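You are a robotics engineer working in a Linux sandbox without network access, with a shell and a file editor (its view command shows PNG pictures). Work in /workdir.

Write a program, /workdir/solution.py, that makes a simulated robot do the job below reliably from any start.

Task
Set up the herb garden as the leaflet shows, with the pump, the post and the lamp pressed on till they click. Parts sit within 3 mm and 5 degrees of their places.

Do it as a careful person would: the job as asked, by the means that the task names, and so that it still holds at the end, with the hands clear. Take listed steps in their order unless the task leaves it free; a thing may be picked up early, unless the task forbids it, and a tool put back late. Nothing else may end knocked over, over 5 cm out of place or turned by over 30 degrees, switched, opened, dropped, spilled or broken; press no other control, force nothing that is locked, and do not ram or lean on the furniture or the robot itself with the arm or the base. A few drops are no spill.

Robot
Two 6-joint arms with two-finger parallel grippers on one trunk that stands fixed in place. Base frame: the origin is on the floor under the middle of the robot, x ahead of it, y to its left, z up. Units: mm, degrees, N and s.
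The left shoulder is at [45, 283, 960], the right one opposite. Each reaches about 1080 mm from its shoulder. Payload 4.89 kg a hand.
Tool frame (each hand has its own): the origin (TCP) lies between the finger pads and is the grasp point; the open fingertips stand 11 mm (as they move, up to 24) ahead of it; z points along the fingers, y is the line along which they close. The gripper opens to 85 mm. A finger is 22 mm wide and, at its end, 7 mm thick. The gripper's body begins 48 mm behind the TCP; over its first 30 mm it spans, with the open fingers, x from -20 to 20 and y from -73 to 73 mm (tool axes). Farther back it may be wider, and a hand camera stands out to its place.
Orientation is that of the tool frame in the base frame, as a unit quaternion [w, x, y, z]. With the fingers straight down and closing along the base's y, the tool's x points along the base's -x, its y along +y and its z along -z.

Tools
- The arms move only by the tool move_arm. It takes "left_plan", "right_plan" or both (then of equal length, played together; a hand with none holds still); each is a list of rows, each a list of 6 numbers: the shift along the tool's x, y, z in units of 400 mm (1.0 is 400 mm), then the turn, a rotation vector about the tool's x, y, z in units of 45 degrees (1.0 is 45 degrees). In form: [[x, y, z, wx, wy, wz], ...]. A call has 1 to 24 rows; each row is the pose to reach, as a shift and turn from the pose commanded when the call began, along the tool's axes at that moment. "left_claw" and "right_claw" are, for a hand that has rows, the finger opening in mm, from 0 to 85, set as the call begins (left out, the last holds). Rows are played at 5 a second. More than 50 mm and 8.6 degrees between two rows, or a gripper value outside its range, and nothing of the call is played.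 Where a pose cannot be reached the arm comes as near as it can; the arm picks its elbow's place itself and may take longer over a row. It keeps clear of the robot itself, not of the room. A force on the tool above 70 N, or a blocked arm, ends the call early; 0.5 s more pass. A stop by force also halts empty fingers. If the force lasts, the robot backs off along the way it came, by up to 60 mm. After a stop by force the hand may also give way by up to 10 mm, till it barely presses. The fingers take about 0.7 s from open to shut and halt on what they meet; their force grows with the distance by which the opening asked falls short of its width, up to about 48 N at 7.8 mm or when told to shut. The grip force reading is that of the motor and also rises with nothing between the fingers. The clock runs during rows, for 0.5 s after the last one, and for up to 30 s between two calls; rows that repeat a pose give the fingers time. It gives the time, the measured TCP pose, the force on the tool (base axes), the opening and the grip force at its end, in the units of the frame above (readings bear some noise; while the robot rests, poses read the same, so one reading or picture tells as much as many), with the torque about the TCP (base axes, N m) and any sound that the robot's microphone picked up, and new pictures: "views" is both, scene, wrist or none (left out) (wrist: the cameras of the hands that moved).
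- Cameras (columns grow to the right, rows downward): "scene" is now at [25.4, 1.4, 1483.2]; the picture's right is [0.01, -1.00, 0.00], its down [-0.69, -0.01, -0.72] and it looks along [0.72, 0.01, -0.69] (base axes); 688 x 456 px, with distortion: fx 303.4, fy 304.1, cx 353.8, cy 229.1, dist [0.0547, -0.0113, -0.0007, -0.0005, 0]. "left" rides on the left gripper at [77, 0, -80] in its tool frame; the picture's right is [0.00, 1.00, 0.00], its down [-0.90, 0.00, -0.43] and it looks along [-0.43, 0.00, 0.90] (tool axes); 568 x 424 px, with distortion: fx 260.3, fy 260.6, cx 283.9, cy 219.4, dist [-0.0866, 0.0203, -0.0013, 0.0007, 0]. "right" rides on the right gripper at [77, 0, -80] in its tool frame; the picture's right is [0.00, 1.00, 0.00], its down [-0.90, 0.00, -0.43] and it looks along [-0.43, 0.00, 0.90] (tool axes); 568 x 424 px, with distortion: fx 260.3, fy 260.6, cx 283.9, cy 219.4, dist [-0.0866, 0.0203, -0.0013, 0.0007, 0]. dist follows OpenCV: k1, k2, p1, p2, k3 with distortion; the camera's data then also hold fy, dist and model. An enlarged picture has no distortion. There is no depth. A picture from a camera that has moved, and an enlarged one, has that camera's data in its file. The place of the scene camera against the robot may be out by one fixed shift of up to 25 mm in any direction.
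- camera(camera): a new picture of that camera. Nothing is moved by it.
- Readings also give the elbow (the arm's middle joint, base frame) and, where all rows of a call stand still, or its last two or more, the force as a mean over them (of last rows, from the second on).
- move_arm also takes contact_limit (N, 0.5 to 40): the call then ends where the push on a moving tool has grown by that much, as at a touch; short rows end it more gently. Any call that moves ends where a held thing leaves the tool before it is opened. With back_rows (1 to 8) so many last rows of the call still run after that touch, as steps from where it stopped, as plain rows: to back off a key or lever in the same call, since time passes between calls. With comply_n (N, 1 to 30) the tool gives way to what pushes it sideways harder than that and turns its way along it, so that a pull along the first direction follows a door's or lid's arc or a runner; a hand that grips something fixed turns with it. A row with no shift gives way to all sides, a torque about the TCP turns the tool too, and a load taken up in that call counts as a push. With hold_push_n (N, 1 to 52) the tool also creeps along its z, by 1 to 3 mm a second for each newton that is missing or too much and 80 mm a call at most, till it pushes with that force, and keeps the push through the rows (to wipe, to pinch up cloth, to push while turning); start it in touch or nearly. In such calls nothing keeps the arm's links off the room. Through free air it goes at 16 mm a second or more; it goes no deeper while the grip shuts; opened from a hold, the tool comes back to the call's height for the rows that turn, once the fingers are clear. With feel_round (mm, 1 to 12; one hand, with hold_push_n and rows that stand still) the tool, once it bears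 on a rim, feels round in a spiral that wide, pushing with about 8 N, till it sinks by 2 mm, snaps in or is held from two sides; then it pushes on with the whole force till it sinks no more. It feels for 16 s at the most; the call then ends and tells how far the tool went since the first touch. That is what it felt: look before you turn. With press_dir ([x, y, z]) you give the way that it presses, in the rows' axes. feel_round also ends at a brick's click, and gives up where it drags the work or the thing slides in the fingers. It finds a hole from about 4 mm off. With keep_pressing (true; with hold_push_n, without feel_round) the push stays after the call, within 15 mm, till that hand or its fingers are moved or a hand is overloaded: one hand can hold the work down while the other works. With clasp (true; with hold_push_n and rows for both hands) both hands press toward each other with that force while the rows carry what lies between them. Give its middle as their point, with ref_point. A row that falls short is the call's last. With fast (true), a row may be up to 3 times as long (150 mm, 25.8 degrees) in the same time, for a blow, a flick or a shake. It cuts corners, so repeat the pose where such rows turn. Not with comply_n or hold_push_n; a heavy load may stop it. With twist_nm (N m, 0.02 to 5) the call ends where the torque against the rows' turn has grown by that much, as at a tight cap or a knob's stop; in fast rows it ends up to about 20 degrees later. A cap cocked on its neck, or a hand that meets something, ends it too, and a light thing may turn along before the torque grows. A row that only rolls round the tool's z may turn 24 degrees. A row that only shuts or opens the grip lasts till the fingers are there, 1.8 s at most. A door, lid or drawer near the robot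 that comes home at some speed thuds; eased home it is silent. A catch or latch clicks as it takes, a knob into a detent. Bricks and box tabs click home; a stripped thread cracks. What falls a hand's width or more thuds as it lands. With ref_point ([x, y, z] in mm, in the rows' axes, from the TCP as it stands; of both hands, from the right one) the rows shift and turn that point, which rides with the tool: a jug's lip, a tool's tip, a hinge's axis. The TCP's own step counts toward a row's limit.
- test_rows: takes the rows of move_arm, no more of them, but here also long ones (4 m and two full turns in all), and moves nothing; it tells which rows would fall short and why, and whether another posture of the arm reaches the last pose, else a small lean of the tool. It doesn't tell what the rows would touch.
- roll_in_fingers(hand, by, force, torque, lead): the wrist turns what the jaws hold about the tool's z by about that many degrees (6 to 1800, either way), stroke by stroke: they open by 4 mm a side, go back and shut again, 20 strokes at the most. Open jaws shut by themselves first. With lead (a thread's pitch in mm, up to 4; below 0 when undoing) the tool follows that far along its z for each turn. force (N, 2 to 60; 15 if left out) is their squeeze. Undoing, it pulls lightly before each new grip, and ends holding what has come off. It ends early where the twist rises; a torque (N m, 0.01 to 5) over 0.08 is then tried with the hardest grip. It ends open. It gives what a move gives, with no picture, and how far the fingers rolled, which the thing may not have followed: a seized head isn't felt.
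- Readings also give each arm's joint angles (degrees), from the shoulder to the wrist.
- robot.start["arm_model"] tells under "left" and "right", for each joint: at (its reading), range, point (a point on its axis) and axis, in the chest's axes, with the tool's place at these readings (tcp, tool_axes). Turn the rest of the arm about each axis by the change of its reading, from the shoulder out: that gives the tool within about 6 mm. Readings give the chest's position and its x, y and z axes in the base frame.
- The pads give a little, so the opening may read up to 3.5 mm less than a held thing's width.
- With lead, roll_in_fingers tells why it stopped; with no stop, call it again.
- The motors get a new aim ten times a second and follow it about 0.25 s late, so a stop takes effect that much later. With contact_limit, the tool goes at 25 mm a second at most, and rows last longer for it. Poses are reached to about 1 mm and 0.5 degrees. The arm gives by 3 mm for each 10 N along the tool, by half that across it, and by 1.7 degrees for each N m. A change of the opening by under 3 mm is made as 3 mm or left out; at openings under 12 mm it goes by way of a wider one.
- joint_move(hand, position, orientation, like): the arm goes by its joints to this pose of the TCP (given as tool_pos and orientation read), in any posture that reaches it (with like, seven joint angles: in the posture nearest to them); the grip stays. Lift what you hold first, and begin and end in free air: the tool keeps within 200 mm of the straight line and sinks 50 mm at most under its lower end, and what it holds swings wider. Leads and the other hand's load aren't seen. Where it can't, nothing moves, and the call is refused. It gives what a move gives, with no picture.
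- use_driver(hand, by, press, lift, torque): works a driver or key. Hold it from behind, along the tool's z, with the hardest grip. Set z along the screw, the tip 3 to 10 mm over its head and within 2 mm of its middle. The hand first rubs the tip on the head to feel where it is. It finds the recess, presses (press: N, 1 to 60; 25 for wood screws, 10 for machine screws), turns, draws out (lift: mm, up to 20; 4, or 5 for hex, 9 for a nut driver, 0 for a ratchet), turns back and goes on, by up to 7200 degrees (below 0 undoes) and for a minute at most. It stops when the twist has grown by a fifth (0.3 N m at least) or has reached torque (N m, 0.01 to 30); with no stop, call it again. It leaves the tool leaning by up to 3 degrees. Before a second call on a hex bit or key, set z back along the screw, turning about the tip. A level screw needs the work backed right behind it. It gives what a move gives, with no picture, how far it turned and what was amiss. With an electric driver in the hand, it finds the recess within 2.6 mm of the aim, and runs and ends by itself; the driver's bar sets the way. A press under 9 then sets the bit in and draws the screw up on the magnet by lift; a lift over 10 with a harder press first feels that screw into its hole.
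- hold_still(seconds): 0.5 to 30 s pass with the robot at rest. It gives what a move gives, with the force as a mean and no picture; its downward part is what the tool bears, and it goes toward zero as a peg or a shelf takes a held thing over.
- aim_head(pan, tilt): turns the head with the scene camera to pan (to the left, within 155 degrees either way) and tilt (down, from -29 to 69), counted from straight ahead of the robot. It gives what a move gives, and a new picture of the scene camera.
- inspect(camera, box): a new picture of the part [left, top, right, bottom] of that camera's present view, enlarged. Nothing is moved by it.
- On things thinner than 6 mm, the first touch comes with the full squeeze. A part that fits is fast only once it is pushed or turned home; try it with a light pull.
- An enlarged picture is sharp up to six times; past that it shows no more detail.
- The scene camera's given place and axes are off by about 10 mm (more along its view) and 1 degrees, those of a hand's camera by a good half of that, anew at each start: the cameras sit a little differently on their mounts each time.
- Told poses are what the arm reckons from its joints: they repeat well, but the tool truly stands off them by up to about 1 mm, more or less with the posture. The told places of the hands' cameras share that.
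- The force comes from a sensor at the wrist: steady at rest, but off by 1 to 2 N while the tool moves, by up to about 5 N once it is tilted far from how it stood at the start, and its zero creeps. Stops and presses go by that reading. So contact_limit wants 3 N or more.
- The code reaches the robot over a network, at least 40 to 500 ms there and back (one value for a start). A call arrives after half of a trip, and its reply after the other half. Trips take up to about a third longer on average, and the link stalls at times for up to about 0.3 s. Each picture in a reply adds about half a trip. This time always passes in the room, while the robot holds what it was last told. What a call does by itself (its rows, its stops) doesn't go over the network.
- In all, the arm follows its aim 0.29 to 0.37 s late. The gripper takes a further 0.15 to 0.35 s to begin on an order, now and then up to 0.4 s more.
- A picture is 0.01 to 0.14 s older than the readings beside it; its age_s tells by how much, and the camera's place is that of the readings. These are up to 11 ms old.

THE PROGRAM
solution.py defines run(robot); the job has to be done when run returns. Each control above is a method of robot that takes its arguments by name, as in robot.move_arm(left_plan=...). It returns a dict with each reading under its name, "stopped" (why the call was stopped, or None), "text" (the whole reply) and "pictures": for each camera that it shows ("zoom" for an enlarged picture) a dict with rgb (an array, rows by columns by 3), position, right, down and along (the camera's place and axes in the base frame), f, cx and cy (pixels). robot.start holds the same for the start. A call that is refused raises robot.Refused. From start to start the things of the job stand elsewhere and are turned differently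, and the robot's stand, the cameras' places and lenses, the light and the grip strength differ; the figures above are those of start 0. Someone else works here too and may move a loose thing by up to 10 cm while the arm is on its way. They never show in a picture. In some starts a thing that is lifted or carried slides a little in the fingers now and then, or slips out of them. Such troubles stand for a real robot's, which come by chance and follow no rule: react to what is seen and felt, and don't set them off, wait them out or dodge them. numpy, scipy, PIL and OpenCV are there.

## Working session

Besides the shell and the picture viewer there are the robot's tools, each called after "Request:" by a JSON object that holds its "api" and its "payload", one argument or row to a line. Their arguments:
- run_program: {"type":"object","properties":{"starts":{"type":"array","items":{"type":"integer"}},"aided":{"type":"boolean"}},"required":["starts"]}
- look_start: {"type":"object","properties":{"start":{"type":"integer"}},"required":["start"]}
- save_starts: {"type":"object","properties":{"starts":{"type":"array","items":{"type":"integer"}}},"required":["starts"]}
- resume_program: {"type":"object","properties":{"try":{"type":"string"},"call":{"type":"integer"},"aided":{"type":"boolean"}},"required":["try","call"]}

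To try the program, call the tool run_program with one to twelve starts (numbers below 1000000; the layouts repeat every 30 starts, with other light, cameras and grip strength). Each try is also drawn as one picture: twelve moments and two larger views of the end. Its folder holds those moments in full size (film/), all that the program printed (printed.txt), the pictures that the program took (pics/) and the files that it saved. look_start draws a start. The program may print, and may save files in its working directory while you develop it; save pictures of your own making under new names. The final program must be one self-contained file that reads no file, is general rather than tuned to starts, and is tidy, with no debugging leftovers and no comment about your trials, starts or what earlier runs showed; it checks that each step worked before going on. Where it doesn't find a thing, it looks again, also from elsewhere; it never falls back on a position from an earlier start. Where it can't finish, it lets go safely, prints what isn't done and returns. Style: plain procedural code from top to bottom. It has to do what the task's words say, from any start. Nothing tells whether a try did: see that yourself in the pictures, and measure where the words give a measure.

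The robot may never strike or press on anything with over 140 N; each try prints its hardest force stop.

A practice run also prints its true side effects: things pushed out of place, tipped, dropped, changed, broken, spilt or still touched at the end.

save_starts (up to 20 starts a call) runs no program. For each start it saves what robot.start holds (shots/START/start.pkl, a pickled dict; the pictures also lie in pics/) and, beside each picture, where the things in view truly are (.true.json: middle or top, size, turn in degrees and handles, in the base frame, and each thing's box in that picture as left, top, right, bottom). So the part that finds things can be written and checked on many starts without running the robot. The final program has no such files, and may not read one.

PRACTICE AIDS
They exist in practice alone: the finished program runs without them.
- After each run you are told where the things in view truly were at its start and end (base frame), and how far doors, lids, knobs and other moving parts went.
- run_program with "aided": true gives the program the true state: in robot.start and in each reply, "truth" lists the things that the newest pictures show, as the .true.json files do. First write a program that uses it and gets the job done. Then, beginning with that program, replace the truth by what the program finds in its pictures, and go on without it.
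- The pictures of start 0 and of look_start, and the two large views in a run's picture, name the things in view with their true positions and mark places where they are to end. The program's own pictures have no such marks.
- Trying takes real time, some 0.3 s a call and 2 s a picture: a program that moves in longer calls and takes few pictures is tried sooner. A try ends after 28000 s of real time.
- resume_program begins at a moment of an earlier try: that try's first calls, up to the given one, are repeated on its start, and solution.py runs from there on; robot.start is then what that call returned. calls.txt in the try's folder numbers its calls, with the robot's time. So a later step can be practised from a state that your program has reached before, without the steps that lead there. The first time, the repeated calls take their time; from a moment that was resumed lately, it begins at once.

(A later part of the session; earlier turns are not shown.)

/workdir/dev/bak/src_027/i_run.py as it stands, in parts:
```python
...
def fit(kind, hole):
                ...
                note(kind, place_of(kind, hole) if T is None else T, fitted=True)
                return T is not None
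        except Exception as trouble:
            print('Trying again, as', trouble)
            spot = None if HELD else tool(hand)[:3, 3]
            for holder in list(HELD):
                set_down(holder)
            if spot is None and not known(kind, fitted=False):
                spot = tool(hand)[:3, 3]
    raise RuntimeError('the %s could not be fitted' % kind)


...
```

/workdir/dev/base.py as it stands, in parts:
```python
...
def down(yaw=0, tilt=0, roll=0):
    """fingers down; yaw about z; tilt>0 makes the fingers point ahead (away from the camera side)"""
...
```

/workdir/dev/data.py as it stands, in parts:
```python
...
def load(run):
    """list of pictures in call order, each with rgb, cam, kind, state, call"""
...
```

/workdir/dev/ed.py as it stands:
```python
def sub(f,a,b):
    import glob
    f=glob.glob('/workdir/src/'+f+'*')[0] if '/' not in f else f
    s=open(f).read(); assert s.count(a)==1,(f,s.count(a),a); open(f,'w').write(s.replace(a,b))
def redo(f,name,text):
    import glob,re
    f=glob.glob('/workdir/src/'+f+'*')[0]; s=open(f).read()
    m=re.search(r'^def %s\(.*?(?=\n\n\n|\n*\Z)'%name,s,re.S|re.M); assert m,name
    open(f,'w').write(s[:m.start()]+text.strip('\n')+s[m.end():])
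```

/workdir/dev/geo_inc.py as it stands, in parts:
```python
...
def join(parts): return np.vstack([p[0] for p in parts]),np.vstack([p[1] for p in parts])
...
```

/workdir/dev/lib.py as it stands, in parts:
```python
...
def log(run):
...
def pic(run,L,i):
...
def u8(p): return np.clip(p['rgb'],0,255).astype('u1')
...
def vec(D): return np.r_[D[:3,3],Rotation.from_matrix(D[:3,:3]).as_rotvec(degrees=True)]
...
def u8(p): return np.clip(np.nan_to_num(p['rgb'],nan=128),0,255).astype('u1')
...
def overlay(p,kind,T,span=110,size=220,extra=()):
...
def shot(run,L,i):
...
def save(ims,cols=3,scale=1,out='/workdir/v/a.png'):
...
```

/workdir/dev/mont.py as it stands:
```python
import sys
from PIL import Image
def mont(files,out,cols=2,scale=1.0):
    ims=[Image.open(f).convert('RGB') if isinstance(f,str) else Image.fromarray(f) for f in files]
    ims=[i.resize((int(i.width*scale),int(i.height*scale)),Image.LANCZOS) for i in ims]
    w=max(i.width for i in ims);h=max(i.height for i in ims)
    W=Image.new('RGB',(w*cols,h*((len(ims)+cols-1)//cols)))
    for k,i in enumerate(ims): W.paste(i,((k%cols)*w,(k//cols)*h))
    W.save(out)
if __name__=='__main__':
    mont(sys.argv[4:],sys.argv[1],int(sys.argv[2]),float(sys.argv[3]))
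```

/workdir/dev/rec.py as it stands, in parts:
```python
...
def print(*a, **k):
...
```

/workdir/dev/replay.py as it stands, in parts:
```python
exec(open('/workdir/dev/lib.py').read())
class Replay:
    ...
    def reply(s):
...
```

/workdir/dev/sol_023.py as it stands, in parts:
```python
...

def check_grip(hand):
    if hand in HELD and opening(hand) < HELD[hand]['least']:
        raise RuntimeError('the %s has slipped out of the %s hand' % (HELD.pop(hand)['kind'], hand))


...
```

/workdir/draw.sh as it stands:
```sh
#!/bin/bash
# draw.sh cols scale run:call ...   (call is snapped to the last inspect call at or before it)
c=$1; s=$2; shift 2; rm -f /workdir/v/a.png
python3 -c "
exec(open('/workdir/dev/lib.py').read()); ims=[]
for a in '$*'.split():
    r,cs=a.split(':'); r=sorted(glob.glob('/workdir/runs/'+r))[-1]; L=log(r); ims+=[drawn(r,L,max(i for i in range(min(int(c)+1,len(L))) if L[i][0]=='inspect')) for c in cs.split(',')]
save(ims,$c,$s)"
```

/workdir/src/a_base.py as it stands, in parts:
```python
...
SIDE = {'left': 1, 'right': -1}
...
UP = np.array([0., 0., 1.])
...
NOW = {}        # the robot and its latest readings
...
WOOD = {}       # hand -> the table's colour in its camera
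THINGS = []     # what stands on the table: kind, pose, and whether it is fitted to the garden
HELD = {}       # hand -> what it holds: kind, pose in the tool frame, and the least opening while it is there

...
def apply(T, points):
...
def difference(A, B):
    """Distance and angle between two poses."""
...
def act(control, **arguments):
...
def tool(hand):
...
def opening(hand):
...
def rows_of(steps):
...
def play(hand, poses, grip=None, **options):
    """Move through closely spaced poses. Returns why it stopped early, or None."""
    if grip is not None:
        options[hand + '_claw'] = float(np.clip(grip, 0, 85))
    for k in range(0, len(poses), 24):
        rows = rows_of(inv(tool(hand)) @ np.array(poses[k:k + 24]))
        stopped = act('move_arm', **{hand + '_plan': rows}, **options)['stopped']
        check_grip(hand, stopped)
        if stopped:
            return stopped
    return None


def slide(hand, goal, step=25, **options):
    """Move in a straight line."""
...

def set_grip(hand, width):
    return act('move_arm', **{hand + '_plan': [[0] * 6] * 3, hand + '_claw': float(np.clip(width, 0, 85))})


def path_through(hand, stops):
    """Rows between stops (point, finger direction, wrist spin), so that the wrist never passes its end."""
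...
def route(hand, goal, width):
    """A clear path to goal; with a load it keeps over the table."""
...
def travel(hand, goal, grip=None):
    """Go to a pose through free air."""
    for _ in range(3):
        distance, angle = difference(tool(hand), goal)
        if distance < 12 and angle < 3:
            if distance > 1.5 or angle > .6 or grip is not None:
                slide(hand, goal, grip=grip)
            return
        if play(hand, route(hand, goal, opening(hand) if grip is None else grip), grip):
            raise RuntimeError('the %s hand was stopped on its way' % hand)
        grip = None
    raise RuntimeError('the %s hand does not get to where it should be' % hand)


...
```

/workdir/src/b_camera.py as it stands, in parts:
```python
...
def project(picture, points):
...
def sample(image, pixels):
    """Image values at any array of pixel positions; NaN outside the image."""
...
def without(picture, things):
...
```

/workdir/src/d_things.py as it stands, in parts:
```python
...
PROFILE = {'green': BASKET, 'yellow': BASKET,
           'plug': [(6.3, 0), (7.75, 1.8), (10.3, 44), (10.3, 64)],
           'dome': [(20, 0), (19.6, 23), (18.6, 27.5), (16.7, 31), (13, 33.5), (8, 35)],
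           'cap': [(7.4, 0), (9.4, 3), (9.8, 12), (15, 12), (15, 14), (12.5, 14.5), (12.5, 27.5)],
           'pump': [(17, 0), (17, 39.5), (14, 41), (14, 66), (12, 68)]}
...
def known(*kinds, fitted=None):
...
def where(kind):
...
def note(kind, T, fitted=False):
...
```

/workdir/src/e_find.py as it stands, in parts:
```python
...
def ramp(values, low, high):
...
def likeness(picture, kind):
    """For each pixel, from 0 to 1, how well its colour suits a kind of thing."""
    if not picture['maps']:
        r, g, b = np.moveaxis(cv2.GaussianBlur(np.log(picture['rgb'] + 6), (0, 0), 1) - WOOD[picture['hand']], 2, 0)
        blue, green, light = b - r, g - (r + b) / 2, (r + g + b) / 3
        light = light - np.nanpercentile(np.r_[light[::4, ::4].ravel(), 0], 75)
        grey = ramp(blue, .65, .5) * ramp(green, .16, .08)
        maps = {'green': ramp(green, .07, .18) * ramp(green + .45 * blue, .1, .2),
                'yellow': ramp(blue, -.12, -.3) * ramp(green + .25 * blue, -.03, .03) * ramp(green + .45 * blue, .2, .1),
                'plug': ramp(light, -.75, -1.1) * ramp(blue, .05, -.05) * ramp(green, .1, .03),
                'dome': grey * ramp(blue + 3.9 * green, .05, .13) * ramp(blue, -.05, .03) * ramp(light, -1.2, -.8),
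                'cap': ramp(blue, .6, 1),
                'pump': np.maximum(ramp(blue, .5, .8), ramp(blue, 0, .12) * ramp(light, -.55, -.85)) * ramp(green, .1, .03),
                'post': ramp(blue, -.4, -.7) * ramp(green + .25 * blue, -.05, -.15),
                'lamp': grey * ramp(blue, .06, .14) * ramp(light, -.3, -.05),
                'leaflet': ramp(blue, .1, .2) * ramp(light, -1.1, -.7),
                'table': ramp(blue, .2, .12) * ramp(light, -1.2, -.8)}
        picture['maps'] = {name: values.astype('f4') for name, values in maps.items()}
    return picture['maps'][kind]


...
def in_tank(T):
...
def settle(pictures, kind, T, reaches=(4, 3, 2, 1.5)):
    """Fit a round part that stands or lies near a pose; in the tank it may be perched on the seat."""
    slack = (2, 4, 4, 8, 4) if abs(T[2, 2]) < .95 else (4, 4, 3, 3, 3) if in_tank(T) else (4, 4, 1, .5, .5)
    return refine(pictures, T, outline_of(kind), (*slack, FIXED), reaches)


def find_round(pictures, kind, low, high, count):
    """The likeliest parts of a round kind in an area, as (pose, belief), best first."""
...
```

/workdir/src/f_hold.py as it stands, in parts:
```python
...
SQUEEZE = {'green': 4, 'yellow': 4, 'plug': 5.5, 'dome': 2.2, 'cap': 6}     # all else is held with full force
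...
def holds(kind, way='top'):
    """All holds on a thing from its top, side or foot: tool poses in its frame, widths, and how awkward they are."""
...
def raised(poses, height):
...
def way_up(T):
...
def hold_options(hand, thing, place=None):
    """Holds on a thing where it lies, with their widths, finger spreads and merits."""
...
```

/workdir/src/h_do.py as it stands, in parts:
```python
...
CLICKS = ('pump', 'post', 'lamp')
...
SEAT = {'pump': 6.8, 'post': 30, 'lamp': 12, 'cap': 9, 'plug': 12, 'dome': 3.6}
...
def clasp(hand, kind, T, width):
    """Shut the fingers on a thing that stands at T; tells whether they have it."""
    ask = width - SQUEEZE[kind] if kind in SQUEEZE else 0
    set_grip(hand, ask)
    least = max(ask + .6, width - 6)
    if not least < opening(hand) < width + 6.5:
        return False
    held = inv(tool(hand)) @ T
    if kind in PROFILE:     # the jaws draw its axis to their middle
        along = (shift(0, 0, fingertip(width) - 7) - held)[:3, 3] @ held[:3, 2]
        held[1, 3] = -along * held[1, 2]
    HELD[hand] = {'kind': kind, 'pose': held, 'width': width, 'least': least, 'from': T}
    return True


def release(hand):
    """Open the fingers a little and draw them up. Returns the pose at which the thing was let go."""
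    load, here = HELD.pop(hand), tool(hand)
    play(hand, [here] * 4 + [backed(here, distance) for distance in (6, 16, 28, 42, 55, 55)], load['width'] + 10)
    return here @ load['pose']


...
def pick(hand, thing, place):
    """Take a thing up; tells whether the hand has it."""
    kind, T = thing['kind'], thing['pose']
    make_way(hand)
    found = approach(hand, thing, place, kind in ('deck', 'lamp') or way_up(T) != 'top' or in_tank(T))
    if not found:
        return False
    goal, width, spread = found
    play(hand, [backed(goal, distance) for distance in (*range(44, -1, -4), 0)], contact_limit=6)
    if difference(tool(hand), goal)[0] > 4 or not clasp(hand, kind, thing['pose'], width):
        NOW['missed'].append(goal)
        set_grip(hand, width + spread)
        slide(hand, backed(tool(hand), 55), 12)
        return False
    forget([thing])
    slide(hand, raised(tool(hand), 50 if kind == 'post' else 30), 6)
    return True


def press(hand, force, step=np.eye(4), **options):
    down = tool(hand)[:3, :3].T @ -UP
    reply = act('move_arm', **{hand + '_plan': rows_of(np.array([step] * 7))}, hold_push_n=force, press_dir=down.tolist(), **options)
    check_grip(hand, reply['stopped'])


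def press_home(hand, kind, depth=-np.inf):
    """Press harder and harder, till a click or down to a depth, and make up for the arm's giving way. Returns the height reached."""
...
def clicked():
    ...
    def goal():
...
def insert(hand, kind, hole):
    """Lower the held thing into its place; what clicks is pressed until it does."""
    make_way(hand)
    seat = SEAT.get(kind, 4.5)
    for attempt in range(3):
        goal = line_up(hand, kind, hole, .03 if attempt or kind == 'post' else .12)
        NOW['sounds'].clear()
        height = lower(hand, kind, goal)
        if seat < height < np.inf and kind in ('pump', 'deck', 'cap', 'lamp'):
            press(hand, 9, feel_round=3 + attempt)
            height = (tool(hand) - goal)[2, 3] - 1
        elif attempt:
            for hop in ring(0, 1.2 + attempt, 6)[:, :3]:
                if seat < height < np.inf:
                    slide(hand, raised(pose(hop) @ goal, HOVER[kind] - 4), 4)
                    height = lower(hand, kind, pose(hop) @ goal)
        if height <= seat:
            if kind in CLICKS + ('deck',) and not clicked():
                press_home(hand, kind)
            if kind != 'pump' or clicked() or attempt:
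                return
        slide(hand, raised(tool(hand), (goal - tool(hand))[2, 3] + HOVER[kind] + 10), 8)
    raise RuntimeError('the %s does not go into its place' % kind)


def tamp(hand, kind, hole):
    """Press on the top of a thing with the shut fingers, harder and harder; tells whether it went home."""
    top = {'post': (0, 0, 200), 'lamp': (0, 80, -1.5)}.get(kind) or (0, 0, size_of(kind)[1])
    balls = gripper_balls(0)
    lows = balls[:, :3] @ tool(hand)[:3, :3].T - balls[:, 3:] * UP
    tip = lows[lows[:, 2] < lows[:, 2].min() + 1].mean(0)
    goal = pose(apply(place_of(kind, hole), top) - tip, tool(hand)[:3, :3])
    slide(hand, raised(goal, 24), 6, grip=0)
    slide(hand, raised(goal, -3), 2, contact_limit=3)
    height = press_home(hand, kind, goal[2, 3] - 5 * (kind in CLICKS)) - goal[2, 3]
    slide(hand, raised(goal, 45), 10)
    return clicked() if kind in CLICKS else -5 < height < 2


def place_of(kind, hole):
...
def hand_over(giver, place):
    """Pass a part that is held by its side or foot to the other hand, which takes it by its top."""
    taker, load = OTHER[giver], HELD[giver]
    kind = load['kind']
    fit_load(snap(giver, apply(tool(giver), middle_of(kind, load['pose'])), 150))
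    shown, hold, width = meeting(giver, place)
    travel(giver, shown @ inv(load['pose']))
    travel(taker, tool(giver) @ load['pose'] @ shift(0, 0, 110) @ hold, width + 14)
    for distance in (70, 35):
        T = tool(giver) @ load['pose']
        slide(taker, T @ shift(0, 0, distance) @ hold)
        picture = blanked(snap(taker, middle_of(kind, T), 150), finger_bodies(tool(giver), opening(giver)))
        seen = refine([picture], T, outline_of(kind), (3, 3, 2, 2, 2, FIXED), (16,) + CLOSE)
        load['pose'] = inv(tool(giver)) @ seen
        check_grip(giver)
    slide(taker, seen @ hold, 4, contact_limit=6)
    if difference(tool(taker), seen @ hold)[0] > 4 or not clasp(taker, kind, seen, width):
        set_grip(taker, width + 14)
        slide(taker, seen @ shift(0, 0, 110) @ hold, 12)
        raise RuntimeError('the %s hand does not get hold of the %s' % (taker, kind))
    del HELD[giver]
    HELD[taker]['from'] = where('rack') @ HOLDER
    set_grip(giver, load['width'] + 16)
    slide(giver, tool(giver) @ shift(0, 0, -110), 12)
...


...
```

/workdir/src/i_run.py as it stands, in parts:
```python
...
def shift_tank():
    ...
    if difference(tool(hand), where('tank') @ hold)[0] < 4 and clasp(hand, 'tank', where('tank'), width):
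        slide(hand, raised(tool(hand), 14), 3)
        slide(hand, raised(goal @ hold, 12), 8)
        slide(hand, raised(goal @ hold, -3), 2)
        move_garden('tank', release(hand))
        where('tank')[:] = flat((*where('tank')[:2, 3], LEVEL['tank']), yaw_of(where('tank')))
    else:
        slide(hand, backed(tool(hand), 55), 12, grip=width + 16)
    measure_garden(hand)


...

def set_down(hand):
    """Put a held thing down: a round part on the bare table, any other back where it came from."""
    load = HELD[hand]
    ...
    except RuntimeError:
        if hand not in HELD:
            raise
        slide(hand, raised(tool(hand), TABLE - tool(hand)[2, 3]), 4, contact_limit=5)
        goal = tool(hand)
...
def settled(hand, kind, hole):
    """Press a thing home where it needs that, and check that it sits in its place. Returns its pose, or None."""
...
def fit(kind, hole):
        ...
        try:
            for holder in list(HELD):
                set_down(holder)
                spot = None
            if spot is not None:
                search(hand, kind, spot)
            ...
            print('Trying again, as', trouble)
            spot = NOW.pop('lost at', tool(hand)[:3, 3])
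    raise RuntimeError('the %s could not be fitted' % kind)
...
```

```bash
cd /workdir && for s in 98 103; do n=$(grep -n "slipped" runs/029_start$s/trace.txt | head -1 | cut -d: -f1); echo == $s; tail -n +$((n-7)) runs/029_start$s/trace.txt | head -56 | cut -c1-130 | grep -v " seen_near r\|=seen_near\|=choose\|=pick\| search \|None \[\]\|no loose\|fit_garden\|well_held"; done; ./draw.sh 3 .66 029_start104:151,155,163 029_start97:301,306,313
```

```text
== 98
256  592  insert right dome [85 24]
259  600    =fit_load 0.49 dome<4.0 -0.1 38.0 y163.4 t156.1>
260  601   =line_up <908.3 4.2 866.4 y-165.1 t156.1> 
260  601      ! move_arm stopped=row 5 (right hand): the held thing left the tool; [array([908.2,   4.3, 873.2])] heard=None
261  603  PRINT Trying again, as the dome has slipped out of the right hand
268  620    =list_parts None [dome<987.3 -297.5 729.8 y0.0 t0.1> dome<783.5 -390.7 748.6 y-0.0 t0.1>]
274  633    =list_parts None [dome<987.3 -297.5 729.8 y0.0 t0.1> dome<783.5 -390.7 748.6 y-0.0 t0.1>]
284  651   =list_parts None [dome<987.5 -297.4 729.7 y0.0 t0.1> dome<783.5 -391.0 748.7 y0.0 t0.1>]
284  651  pick right dome<783.5 -391.0 748.7 y0.0 t0.1> <919.6 7.3 830.0 y0.3 t0.0>
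287  657   =fit_loose True dome<782.8 -390.7 748.4 y0.0 t0.1> s0.60 b0.76
289  663   =clasp True <791.3 -393.0 780.3 y164.8 t156.2> F[0.7 0.7 0.5] w39.1 g4
290  665  insert right dome [85 24]
293  671    =fit_load 0.64 dome<-4.7 -0.0 32.8 y163.5 t156.2>
294  672   =line_up <918.3 -1.1 862.3 y74.9 t156.1> 
295  673   =lower 15.84 <918.7 -1.0 878.1 y74.8 t156.5> F[0.5 0.4 0.2] w39.1 g5
298  676    =fit_load 0.53 dome<-6.4 -0.0 36.4 y163.5 t156.2>
299  677   =line_up <917.5 -0.6 866.3 y75.1 t156.1> 
300  680   =lower 0.48 <918.0 -1.1 866.8 y74.8 t156.3> F[0.9 0.4 1.1] w39.1 g5
301  683  =release <920.2 7.4 830.9 y-89.9 t0.2> <917.9 -1.0 922.0 y74.8 t156.6> F[0.3 0.9 0. ] w49.9 g0
302  683  =sits <919.7 8.0 830.4 y0.3 t0.0> s0.48 [ 0.4  0.2 -0.1 -0.   0.1 -0. ]
302  683 =fit True 
302  683 fit dome [-42.50 -26]
302  683  pick right dome<987.5 -297.4 729.7 y0.0 t0.1> <792.5 -42.6 830.4 y0.3 t0.0>
304  689   =fit_loose True dome<986.5 -297.5 729.9 y0.0 t0.1> s0.75 b0.77
305  693      ! move_arm stopped=row 3 (right hand): the held thing left the tool; [array([ 981.1, -288.8,  760.4])] heard=None
306  695   =clasp True <981.1 -288.8 760.4 y119.9 t156.0> F[ 0.3 -0.5 -1. ] w40.0 g0
307  697  insert right dome [-42.50 -26]
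309  702    =fit_load 0.75 dome<4.4 -0.0 35.7 y117.7 t156.0>
310  703   =line_up <784.4 -34.4 864.3 y134.8 t156.0> 
311  706   =lower -1.19 <784.6 -34.4 863.1 y134.8 t156.1> F[ 0.3 -1.   1. ] w38.0 g4
312  709  =release <791.9 -41.8 828.6 y14.8 t0.2> <784.5 -34.6 917.2 y134.8 t156.1> F[-0.2 -0.7 -1.2] w49.9 g0
313  709  =sits <791.9 -41.8 829.8 y-0.1 t0.0> s0.59 [-0.2  0.4 -0.6 -0.  -0.  -0. ]
313  709 =fit True 
313  709 fit dome [42.50 -26]
== 103
274  668   =line_up <757.9 -64.4 860.0 y176.4 t155.5> 
275  670   =lower 8.62 <758.3 -65.4 868.6 y176.2 t155.7> F[-0.2  0.1 -0.1] w38.5 g7
277  673   =lower 8.32 <759.3 -63.2 868.3 y176.4 t155.1> F[ 0.1 -0.2 -1.3] w38.5 g6
279  676   =lower 7.12 <758.6 -62.0 867.1 y176.2 t155.7> F[ 0.6 -0.3 -1.3] w38.5 g6
281  680   =lower 3.92 <756.4 -62.9 863.9 y176.4 t155.1> F[ 0.3 -0.2 -1.5] w38.5 g5
281  680     ! move_arm stopped=row 4 (right hand): the held thing left the tool; [array([756.1, -66.5, 874.9])] heard=None
282  682  PRINT Trying again, as the dome has slipped out of the right hand
289  694    =list_parts None [dome<862.6 -287.2 747.2 y-0.0 t0.1>]
295  706    =list_parts None [dome<862.6 -287.2 747.2 y-0.0 t0.1>]
305  724   =list_parts None [dome<861.9 -287.1 747.6 y0.0 t0.1>]
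305  724  pick right dome<861.9 -287.1 747.6 y0.0 t0.1> <776.1 -65.5 829.1 y86.3 t0.2>
307  731   =fit_loose True dome<862.1 -286.8 747.6 y0.0 t0.1> s0.63 b0.78
309  736   =clasp True <862.1 -277.3 778.8 y89.9 t156.0> F[ 1.8 -0.3  1.8] w39.2 g7
310  739  insert right dome [-42.50 -26]
312  743    =fit_load 0.97 dome<4.1 -0.1 32.4 y90.0 t156.0>
312  743    measure_garden right
318  754    =fit_load 0.88 dome<4.2 -0.1 32.5 y90.0 t156.0>
319  756   =line_up <771.8 -74.7 860.4 y-123.7 t155.9> 
320  758   =lower -0.38 <771.4 -74.8 860.0 y-123.7 t155.8> F[-0.7  1.3  1.5] w39.2 g7
321  761  =release <776.9 -67.0 828.7 y146.2 t0.5> <771.2 -74.7 913.8 y-123.7 t155.8> F[-1.   1.  -1.2] w49.6 g0
322  761  =sits <777.1 -66.8 829.0 y86.2 t0.2> s0.60 [ 0.1  0.3  0.  -0.   0.   0. ]
322  761 =fit True 
322  761 fit dome [42.50 -26]
```

View /workdir/v/a.png

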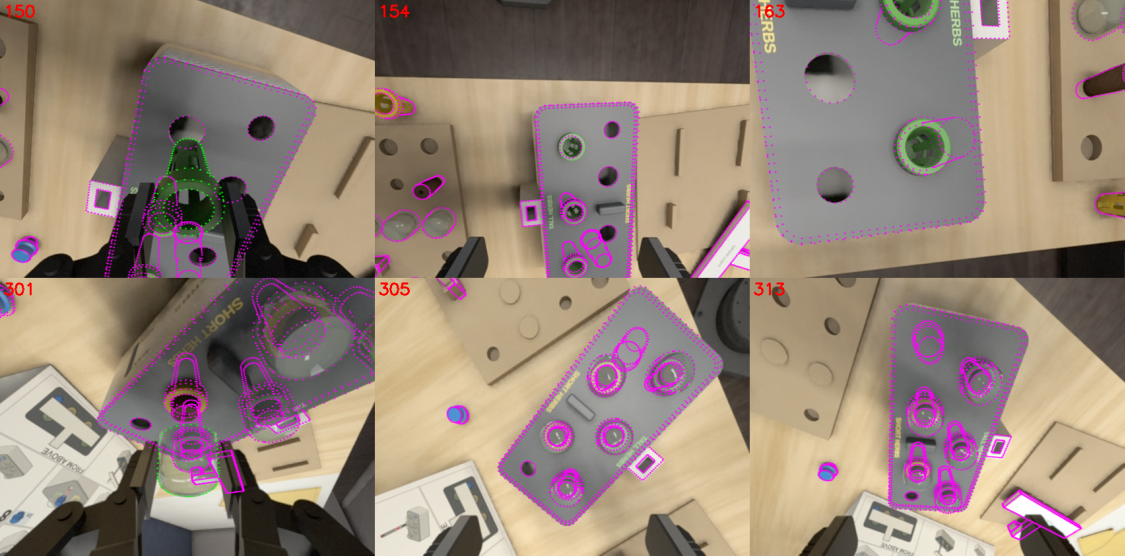

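```bash
cd /workdir && python3 - <<'EOF'
exec(open('/workdir/dev/lib.py').read())
ims=[]
for run,a,b in (('98',261,275),('103',282,296)):
    run='/workdir/runs/029_start'+run; L=log(run)
    ii=[i for i in range(a,b) if L[i][0]=='inspect'][:6]
    for i in (ii[0],ii[1],ii[4]):
        ims.append(cv2.putText((255*(u8(pic(run,L,i))/255.)**.7).astype('u1'),str(i),(5,25),0,.8,(255,0,0),2))
save(ims,3,.75)
EOF
```

```text
(no output)
```

View /workdir/v/a.png

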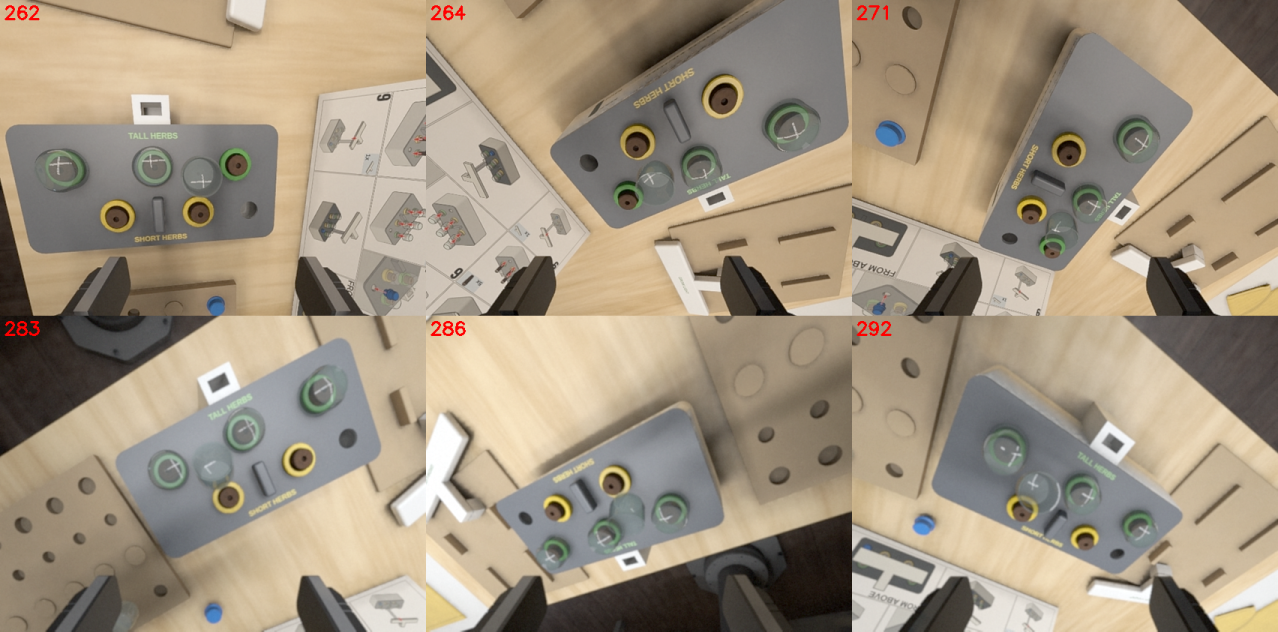

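```bash
cd /workdir && cat > dev/s1.py <<'EOF'
exec(open('/workdir/dev/lib.py').read())
import re
for run in sorted(glob.glob('/workdir/runs/'+sys.argv[1])):
    tr_=open(run+'/trace.txt').read()
    ms=list(re.finditer(r'^\s*(\d+)\s+\d+\s+PRINT Trying again, as the (\w+) has slipped out of the (\w+)',tr_,re.M))
    if not ms: continue
    L=log(run)
    for m in ms:
        n=int(m[1])-1; h=m[3]; held=L[n][2]['mem'][3].get(h,{})
        print(run[-7:],m[2],n,'least %.1f'%held.get('least',0),' | '.join('%s w%.1f g%.0f z%.0f Fz%.1f'%(L[i][0][:3],L[i][2]['state'][h+'_opening'],L[i][2]['state'][h+'_gripper_force'],L[i][2]['state'][h+'_tool_pos'][2],L[i][2]['state'][h+'_wrist_force'][2]) for i in (n-2,n-1,n)),'||',str(L[n][2]['stopped'])[:100],L[n][2].get('heard'),L[n+1][2].get('heard'))
EOF
python3 dev/s1.py '02[6789]*'; python3 - <<'EOF'
exec(open('/workdir/dev/lib.py').read())
L=log('/workdir/runs/029_start98'); print(L[260][2]['text'][:700]); print(L[305][2]['text'][:500])
EOF
```

```text
start63 dome 316 least 35.6 mov w35.9 g9 z883 Fz1.7 | mov w35.9 g8 z883 Fz0.6 | mov w34.4 g1 z879 Fz0.1 || stopped in row 3 (right hand): the held thing left the tool; the commanded pose is now the measured  None None
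start66 pump 52 least 22.0 mov w28.1 g50 z908 Fz-0.7 | ins w28.1 g50 z908 Fz-0.7 | mov w0.0 g40 z842 Fz0.4 || stopped in row 4 (left hand): the held thing left the tool; the commanded pose is now the measured o None None
start76 pump 55 least 28.0 mov w33.3 g48 z791 Fz-1.1 | ins w33.3 g48 z791 Fz-1.1 | mov w0.0 g26 z957 Fz-0.5 || stopped in row 6 (right hand): the held thing left the tool; the commanded pose is now the measured  None None
start76 pump 76 least 28.0 ins w34.0 g48 z794 Fz-0.7 | mov w34.0 g47 z995 Fz-1.0 | mov w0.0 g37 z995 Fz0.0 || stopped in row 5 (right hand): the held thing left the tool; the commanded pose is now the measured  thud None
start36 plug 193 least 15.7 mov w20.0 g34 z802 Fz0.4 | mov w20.0 g35 z832 Fz-0.6 | mov w15.6 g0 z940 Fz0.2 || stopped in row 13 (right hand): the held thing left the tool; the commanded pose is now the measured thud None
start66 pump 51 least 22.0 mov w27.2 g50 z964 Fz-0.1 | mov w27.2 g50 z964 Fz-0.3 | mov w0.0 g40 z963 Fz-0.7 || stopped in row 23 (left hand): the held thing left the tool; the commanded pose is now the measured  thud None
start76 dome 301 least 37.9 mov w55.5 g0 z780 Fz0.2 | mov w38.1 g7 z780 Fz0.6 | mov w37.7 g6 z810 Fz-0.5 || None None None
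tart101 green 106 least 30.6 mov w34.0 g26 z807 Fz0.3 | mov w34.0 g27 z837 Fz0.0 | mov w30.0 g0 z932 Fz0.1 || stopped in row 8 (right hand): the held thing left the tool; the commanded pose is now the measured  thud None
tart103 dome 281 least 37.9 mov w38.5 g6 z876 Fz-0.8 | mov w38.5 g5 z864 Fz-1.5 | mov w37.7 g0 z875 Fz-0.9 || stopped in row 4 (right hand): the held thing left the tool; the commanded pose is now the measured  None None
tart104 green 152 least 30.6 ins w34.0 g18 z929 Fz-0.5 | mov w34.0 g18 z907 Fz0.2 | mov w30.4 g0 z876 Fz-0.3 || stopped in row 13 (right hand): the held thing left the tool; the commanded pose is now the measured None None
tart107 dome 278 least 37.9 mov w55.8 g0 z780 Fz0.0 | mov w38.2 g6 z780 Fz-0.2 | mov w37.8 g5 z810 Fz-1.6 || None None None
start97 dome 303 least 37.9 ins w38.0 g5 z902 Fz-0.5 | mov w38.0 g5 z878 Fz-0.4 | mov w37.6 g13 z870 Fz-0.6 || stopped in row 6 (left hand): the force on the tool changed by as much as was asked; the commanded p None None
start98 dome 260 least 37.9 ins w38.4 g3 z901 Fz-0.7 | mov w38.4 g3 z883 Fz-0.3 | mov w38.0 g2 z873 Fz0.9 || stopped in row 5 (right hand): the held thing left the tool; the commanded pose is now the measured  None None
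time: 603.2
left_tool_pos: [490.5, 340.4, 1089.7]
left_orientation: [-0.001, 0.0, 1.0, 0.001]
left_wrist_force: [0.0, 0.3, -0.3]
left_moment: [-0.03, 0.01, 0.02]
left_opening: 85.1
left_gripper_force: 0.0
left_joint angles: [-7.3, -9.7, 0.0, 106.6, 96.8, 90.1, -7.3]
left_elbow: [-10.0, 404.1, 1379.0]
right_tool_pos: [908.2, 4.3, 873.2]
right_orientation: [0.203, -0.128, 0.97, 0.032]
right_wrist_force: [0.3, -0.2, 0.9]
right_moment: [0.06, -0.03, 0.05]
right_opening: 38.0
right_gripper_force: 2.3
right_joint angles: [18.7, 61.6, 0.0, 44.4, 129.7, 90.9, 3.4]
right_elbow: [412.0, -293.9, 1162.1]
right joints allow a turn about the tool's z of: [170.0, -170.0]
chest position: [0.0, -0.1, 960.1]

time: 694.9
left_tool_pos: [490.6, 340.4, 1089.7]
left_orientation: [-0.001, 0.0, 1.0, 0.001]
left_wrist_force: [0.6, -0.1, 0.2]
left_mean force: [0.69, -0.24, 0.15]
left_moment: [0.03, 0.07, -0.01]
left_opening: 85.1
left_gripper_force: 0.1
left_joint angles: [-7.3, -9.7, 0.0, 106.6, 96.8, 90.1, -7.3]
left_elbow: [-10.0, 404.0, 1379.2]
right_tool_pos: [981.1, -288.8, 760.4]
right_orientation: [0.181, 0.49, 0.847, -0.103]
right_wrist_force: [0.3, -0.5, -1.0]
right_mean force: [0.2, -0.72, 0.07]
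```

```bash
cd /workdir && cat > dev/k1.py <<'EOF'
exec(open('/workdir/dev/lib.py').read())
ims=[]
for run,i in (('98',262),('103',283),('103',292)):
    run='/workdir/runs/029_start'+run; L=log(run); p=shot(run,L,i)
    r,g,b=np.moveaxis(cv2.GaussianBlur(np.log(p['rgb']+6),(0,0),1)-WOOD[p['hand']],2,0)
    blue,green=b-r,g-(r+b)/2
    T=where('deck')
    def pl(m): 
        u,v=np.meshgrid(np.arange(-140,141)*1.,-np.arange(-70,71)*1.)
        return np.nan_to_num(sample(m.astype('f4'),project(p,apply(T,np.stack([u,v,0*u+5],-1)))))
    G,B=pl(green),pl(blue); g0,b0=np.median(G),np.median(B); print(g0,b0)
    f=lambda m:np.repeat(np.clip(m,0,255).astype('u1')[...,None],3,2)
    ims+=[np.clip(pl(p['rgb']),0,255).astype('u1'),f(128+(G-g0)*2500),f(128+(B-b0)*1000),f(255*pl(likeness(p,'dome')))]
save(ims,4,1.1)
EOF
python3 dev/k1.py
```

```text
-0.066765904 0.44477463
-0.06343572 0.44453552
-0.06064912 0.45742643
```

View /workdir/v/a.png

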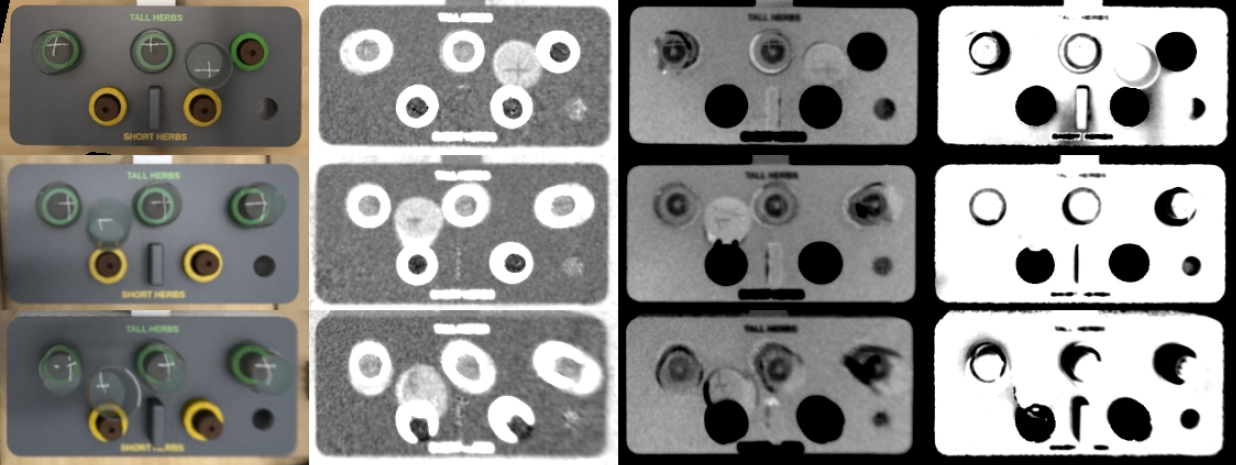

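```bash
cd /workdir && grep -n "in_tank" src/*.py | cut -c1-150; cat > /tmp/e.py <<'EOF'
exec(open('/workdir/dev/ed.py').read())
sub('e',"""        picture['maps'] = {name""","""        deck = np.isnan(without(picture, known('deck'))['rgb'][..., 0]) & np.isfinite(green)
        if deck.any():      # against the deck, a dome shows only by a tinge of green
            maps['dome'][deck] *= ramp(green[deck] - np.percentile(green[deck], 30), .012, .026)
        picture['maps'] = {name""")
redo('e','in_tank','''
def in_garden(T):
    return (np.abs(apply(inv(where('tank')), T[:3, 3]) + 20 * UP) < (135, 65, 80)).all()
''')
sub('e','in the tank it may be perched on the seat','in the garden it may be perched on something')
sub('e','if in_tank(T) else','if in_garden(T) else')
sub('h','in_tank(T)','in_garden(T)')
EOF
python3 /tmp/e.py; cat > dev/k2.py <<'EOF'
exec(open('/workdir/dev/lib.py').read())
ims=[]
for run,a,b in (('98',261,268),('98',268,274),('103',282,289),('103',289,295)):
    run='/workdir/runs/029_start'+run; L=log(run)
    P=[shot(run,L,i) for i in range(a,b) if L[i][0]=='inspect']
    P=[without(p, known('leaflet') + known('post', *PROFILE, fitted=True)) for p in P]
    c=where('deck')[:2,3]; t=time.time()
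    F=find_round(P,'dome',c-160,c+160,2); print(len(P),[(vec(inv(where('deck'))@T)[:5].round(1),round(s,2)) for T,s in F][:3],time.time()-t)
    T=F[0][0]; th=note('dome',T)
    ims+=[overlay(shot(run,L,p['call']),'dome',T,120,200) for p in P[:3]]
    th=note('dome',T)
    for h in SIDE:
        tools,w,sp,m=hold_options(h,th,None); k=m.argmax(); print(h,m.max().round(1),holds('dome',way_up(T))[2][k],sp[k])
save(ims,6,1)
EOF
export OMP_NUM_THREADS=1; python3 dev/k2.py
```

```text
src/e_find.py:179:def in_tank(T):
src/e_find.py:185:    slack = (2, 4, 4, 8, 4) if abs(T[2, 2]) < .95 else (4, 4, 3, 3, 3) if in_tank(T) else (4, 4, 1, .5, .5)
src/h_do.py:69:    found = approach(hand, thing, place, kind in ('deck', 'lamp') or way_up(T) != 'top' or in_tank(T))
3 [(array([  45.7,   13.6,   34.8,   -0.3, -179.7]), np.float64(0.74)), (array([  20.1,   96.5,  -80.4, -127.6,    1. ]), np.float64(0.36)), (array([  2.2,  47.5,  17.1, -68. ,  66.5]), np.float64(0.27))] 1.9630844593048096
left 6.6 12.0 16
right 6.5 12.0 16
3 [(array([  45.9,   14.6,   34.1,   -0.4, -180. ]), np.float64(0.73)), (array([ 23.8, 141.3, -79.7,   1.1,  89. ]), np.float64(0.29)), (array([ 4.7, 60.4, -1.5,  0.2, -0.5]), np.float64(0.25))] 1.9192955493927002
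left 6.6 12.0 16
right 6.5 12.0 16
3 [(array([-42.1,  10.7,   0.1,   0.6,   0.6]), np.float64(0.6)), (array([ -0.3,  35.3, -71.9, -68.1,  68. ]), np.float64(0.28)), (array([ 19.8, 106.6, -98.5,   0.1,   0.2]), np.float64(0.19))] 1.7564325332641602
left 0.3 36.0 16
right 0.2 36.0 16
3 [(array([-44.3,  10.2,  35.5, 122.8, 131.1]), np.float64(0.53)), (array([ 0. , 73.6,  0. ,  0.1,  0.2]), np.float64(0.3)), (array([  9.1,  74.1, -98.7,   0.1,   0.2]), np.float64(0.21))] 2.0641274452209473
left 7.6 0.0 16
right 7.6 0.0 16
```

View /workdir/v/a.png

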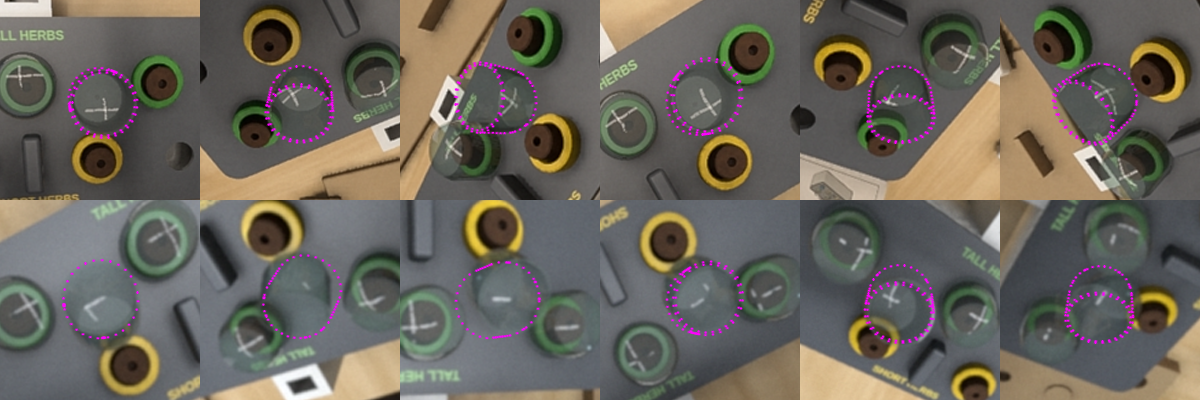

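```bash
cd /workdir && python3 - <<'EOF'
exec(open('/workdir/dev/lib.py').read())
for run in sorted(glob.glob('/workdir/runs/02[89]*')):
    L=log(run); e=[]; hd=[]
    for i in range(1,len(L)-1):
        n,kw,d=L[i]
        if n=='inspect': continue
        for h in SIDE:
            w,g=d['state'][h+'_opening'],d['state'][h+'_gripper_force']; a,b=d['mem'][3].get(h),L[i+1][2]['mem'][3].get(h)
            if a and b: hd.append((g,i,a['kind'][:2],w))
            elif not a and not b and w>5: e.append((g,i,w))
    e.sort(); hd.sort(); print(run[-3:],'empty',e[-2:],'held',[x[:2] for x in hd[:2]],sep=' ')
EOF
```

```text
t36 empty [(0.2, 339, 40.7), (0.3, 386, 29.7)] held [(4.2, 297), (5.1, 298)]
t42 empty [(0.2, 474, 21.8), (0.2, 479, 21.8)] held [(2.4, 302), (2.7, 300)]
t63 empty [(3.3, 297, 38.0), (7.2, 254, 37.6)] held [(2.0, 316), (2.1, 317)]
t66 empty [(0.2, 407, 29.6), (0.3, 197, 44.4)] held [(3.0, 308), (3.2, 305)]
t74 empty [(0.2, 565, 85.3), (0.4, 119, 84.7)] held [(3.2, 373), (3.4, 376)]
t76 empty [(0.2, 378, 21.8), (0.3, 35, 85.1)] held [(2.1, 281), (2.2, 279)]
t83 empty [(0.3, 170, 85.3), (0.3, 356, 84.7)] held [(3.4, 250), (3.5, 254)]
t88 empty [(0.2, 386, 48.5), (0.2, 397, 42.5)] held [(1.9, 321), (2.2, 322)]
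101 empty [(0.2, 347, 85.2), (0.3, 2, 85.2)] held [(2.6, 266), (2.7, 267)]
103 empty [(0.2, 461, 85.1), (0.3, 78, 49.6)] held [(3.4, 252), (3.4, 255)]
104 empty [(0.2, 133, 50.4), (0.2, 174, 84.8)] held [(16.7, 140), (16.8, 138)]
105 empty [(0.2, 339, 30.0), (0.2, 356, 30.0)] held [(3.1, 275), (3.3, 272)]
107 empty [(0.2, 356, 49.1), (0.2, 377, 85.0)] held [(3.7, 292), (4.0, 291)]
108 empty [(0.2, 375, 42.1), (0.3, 220, 85.3)] held [(2.8, 275), (2.8, 276)]
110 empty [(0.3, 394, 29.7), (0.4, 90, 49.7)] held [(3.7, 266), (4.0, 269)]
t90 empty [(0.2, 347, 30.0), (0.2, 352, 30.0)] held [(2.5, 283), (2.9, 284)]
t91 empty [(0.3, 103, 84.8), (0.3, 375, 21.6)] held [(3.1, 252), (3.4, 250)]
t95 empty [(0.2, 280, 85.1), (0.2, 294, 85.1)] held [(15.6, 132), (16.0, 119)]
t97 empty [(0.2, 410, 56.0), (0.3, 97, 44.4)] held [(3.2, 247), (3.4, 245)]
t98 empty [(0.2, 458, 85.1), (0.2, 480, 85.1)] held [(2.7, 231), (2.8, 256)]
```

```bash
cd /workdir && cat > /tmp/e.py <<'EOF'
exec(open('/workdir/dev/ed.py').read())
sub('a',"pose in the tool frame, and the least opening while it is there","pose in the tool frame, width, and where it came from")
redo('a','check_grip','''
def gripping(hand, width):
    """Whether the fingers press on something of about a width."""
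    return abs(opening(hand) - width) < 6.5 and NOW[hand + '_gripper_force'] > .9


def check_grip(hand):
    if hand in HELD and not gripping(hand, HELD[hand]['width']):
        raise RuntimeError('the %s has slipped out of the %s hand' % (HELD[hand]['kind'], hand))
''')
sub('a',"        check_grip(hand, stopped)\n","        check_grip(hand)\n")
redo('a','set_grip','''
def set_grip(hand, width):
    if act('move_arm', **{hand + '_plan': [[0] * 6] * 3, hand + '_claw': float(np.clip(width, 0, 85))})['stopped']:
        act('hold_still', seconds=.8)
''')
sub('a',"""        if play(hand, route(hand, goal, opening(hand) if grip is None else grip), grip):
""","""        stopped = play(hand, route(hand, goal, opening(hand) if grip is None else grip), grip)
        if stopped and 'left the tool' not in stopped:
""")
sub('a',"    for _ in range(3):\n        distance, angle = difference(tool(hand), goal)","    for _ in range(4):\n        distance, angle = difference(tool(hand), goal)")
sub('h',"""    ask = width - SQUEEZE[kind] if kind in SQUEEZE else 0
    set_grip(hand, ask)
    least = max(ask + .6, width - 6)
    if not least < opening(hand) < width + 6.5:
""","""    set_grip(hand, width - SQUEEZE.get(kind, width))
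    if not gripping(hand, width):
""")
sub('h',"'least': least, ","")
sub('h',"""    reply = act('move_arm', **{hand + '_plan': rows_of(np.array([step] * 7))}, hold_push_n=force, press_dir=down.tolist(), **options)
    check_grip(hand, reply['stopped'])""","""    act('move_arm', **{hand + '_plan': rows_of(np.array([step] * 7))}, hold_push_n=force, press_dir=down.tolist(), **options)
    check_grip(hand)""")
sub('h',"        check_grip(giver)\n","")
sub('h',"""    slide(hand, raised(goal, 24), 6, grip=0)
    slide(hand, raised(goal, -3), 2, contact_limit=3)
    height = press_home(hand, kind, goal[2, 3] - 5 * (kind in CLICKS)) - goal[2, 3]
    slide(hand, raised(goal, 45), 10)
    return clicked() if kind in CLICKS else -5 < height < 2
""","""    touched = slide(hand, raised(goal, 24), 6, grip=0, contact_limit=6) or slide(hand, raised(goal, -6), 2, contact_limit=3)
    height = (tool(hand) - goal)[2, 3]
    if touched and height < 2 * SEAT[kind]:
        height = press_home(hand, kind, goal[2, 3] - 5 * (kind in CLICKS)) - goal[2, 3]
    slide(hand, raised(tool(hand), 45), 10)
    return clicked() if kind in CLICKS else -5 < height < 2
""")
sub('i',"""        if hand not in HELD:
            raise
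        slide""","""        check_grip(hand)
        slide""")
sub('i',"""    release(hand)
    return note(kind, goal @ load['pose'])
""","""    release(hand)
    note(kind, goal @ load['pose'])


def unload(hand):
    """Set down what a hand holds; if that has slipped out, draw the fingers clear and return where it was."""
    if not gripping(hand, HELD[hand]['width']):
        return release(hand)[:3, 3]
    set_down(hand)
    return None
""")
sub('i',"""            for holder in list(HELD):
                set_down(holder)
                spot = None
""","""            NOW['sounds'].clear()
            for holder in list(HELD):
                spot = unload(holder)
                if spot is not None and norm((spot - place_of(kind, hole)[:3, 3])[:2]) < 10:     # it may have dropped in
                    T = settled(holder, kind, hole)
                    if T is not None:
                        note(kind, T, fitted=True)
                        return True
""")
sub('i',"            spot = NOW.pop('lost at', tool(hand)[:3, 3])","            spot = tool(hand)[:3, 3]")
sub('i',"                set_down(hand)\n            park","                unload(hand)\n            park")
sub('i',"""        slide(hand, raised(tool(hand), 14), 3)
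        slide(hand, raised(goal @ hold, 12), 8)
        slide(hand, raised(goal @ hold, -3), 2)
""","""        try:
            slide(hand, raised(tool(hand), 14), 3)
            slide(hand, raised(goal @ hold, 12), 8)
            slide(hand, raised(goal @ hold, -3), 2)
        except RuntimeError as trouble:
            print('The tank stays where it is, as', trouble)
""")
EOF
python3 /tmp/e.py; grep -n "least'\|lost at" src/*.py dev/rec.py; python3 - <<'EOF'
exec(open('/workdir/dev/lib.py').read())
# widths: how far the opening lies from the planned width while held
R={}
for run in sorted(glob.glob('/workdir/runs/02[89]*')):
    L=log(run)
    for i in range(1,len(L)-1):
        d=L[i][2]
        for h in SIDE:
            a,b=d['mem'][3].get(h),L[i+1][2]['mem'][3].get(h)
            if a and b: R.setdefault((a['kind'],round(a['width'])),[]).append(d['state'][h+'_opening']-a['width'])
print({k:(round(min(v),1),round(max(v),1)) for k,v in R.items()})
EOF
```

```text
src/a_base.py:181:    if hand in HELD and (opening(hand) < HELD[hand]['least'] or 'left the tool' in str(stopped)):
src/a_base.py:182:        NOW['lost at'] = tool(hand)[:3, 3]
src/h_do.py:21:    HELD[hand] = {'kind': kind, 'pose': held, 'width': width, 'least': least, 'from': T}
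src/i_run.py:175:            spot = NOW.pop('lost at', tool(hand)[:3, 3])
{('pump', 34): (np.float64(-1.3), np.float64(0.0)), ('pump', 28): (np.float64(-1.4), np.float64(0.1)), ('deck', 12): (np.float64(-0.2), np.float64(0.1)), ('green', 34): (np.float64(-1.6), np.float64(0.0)), ('green', 24): (np.float64(0.2), np.float64(0.7)), ('yellow', 34): (np.float64(-1.5), np.float64(0.1)), ('plug', 21): (np.float64(-0.7), np.float64(0.3)), ('plug', 16): (np.float64(0.3), np.float64(0.3)), ('dome', 40): (np.float64(-1.5), np.float64(-0.3)), ('cap', 25): (np.float64(-1.1), np.float64(0.0)), ('post', 20): (np.float64(-0.1), np.float64(0.1)), ('lamp', 32): (np.float64(-0.2), np.float64(0.6)), ('post', 12): (np.float64(-0.2), np.float64(0.0)), ('pump', 68): (np.float64(0.0), np.float64(0.0)), ('tank', 31): (np.float64(0.8), np.float64(1.1))}  File "/tmp/e.py", line 54
    ""","""    release(hand)
        ^^^^^^^^^^^^^^^^^^^^
SyntaxError: invalid syntax. Perhaps you forgot a comma?
```

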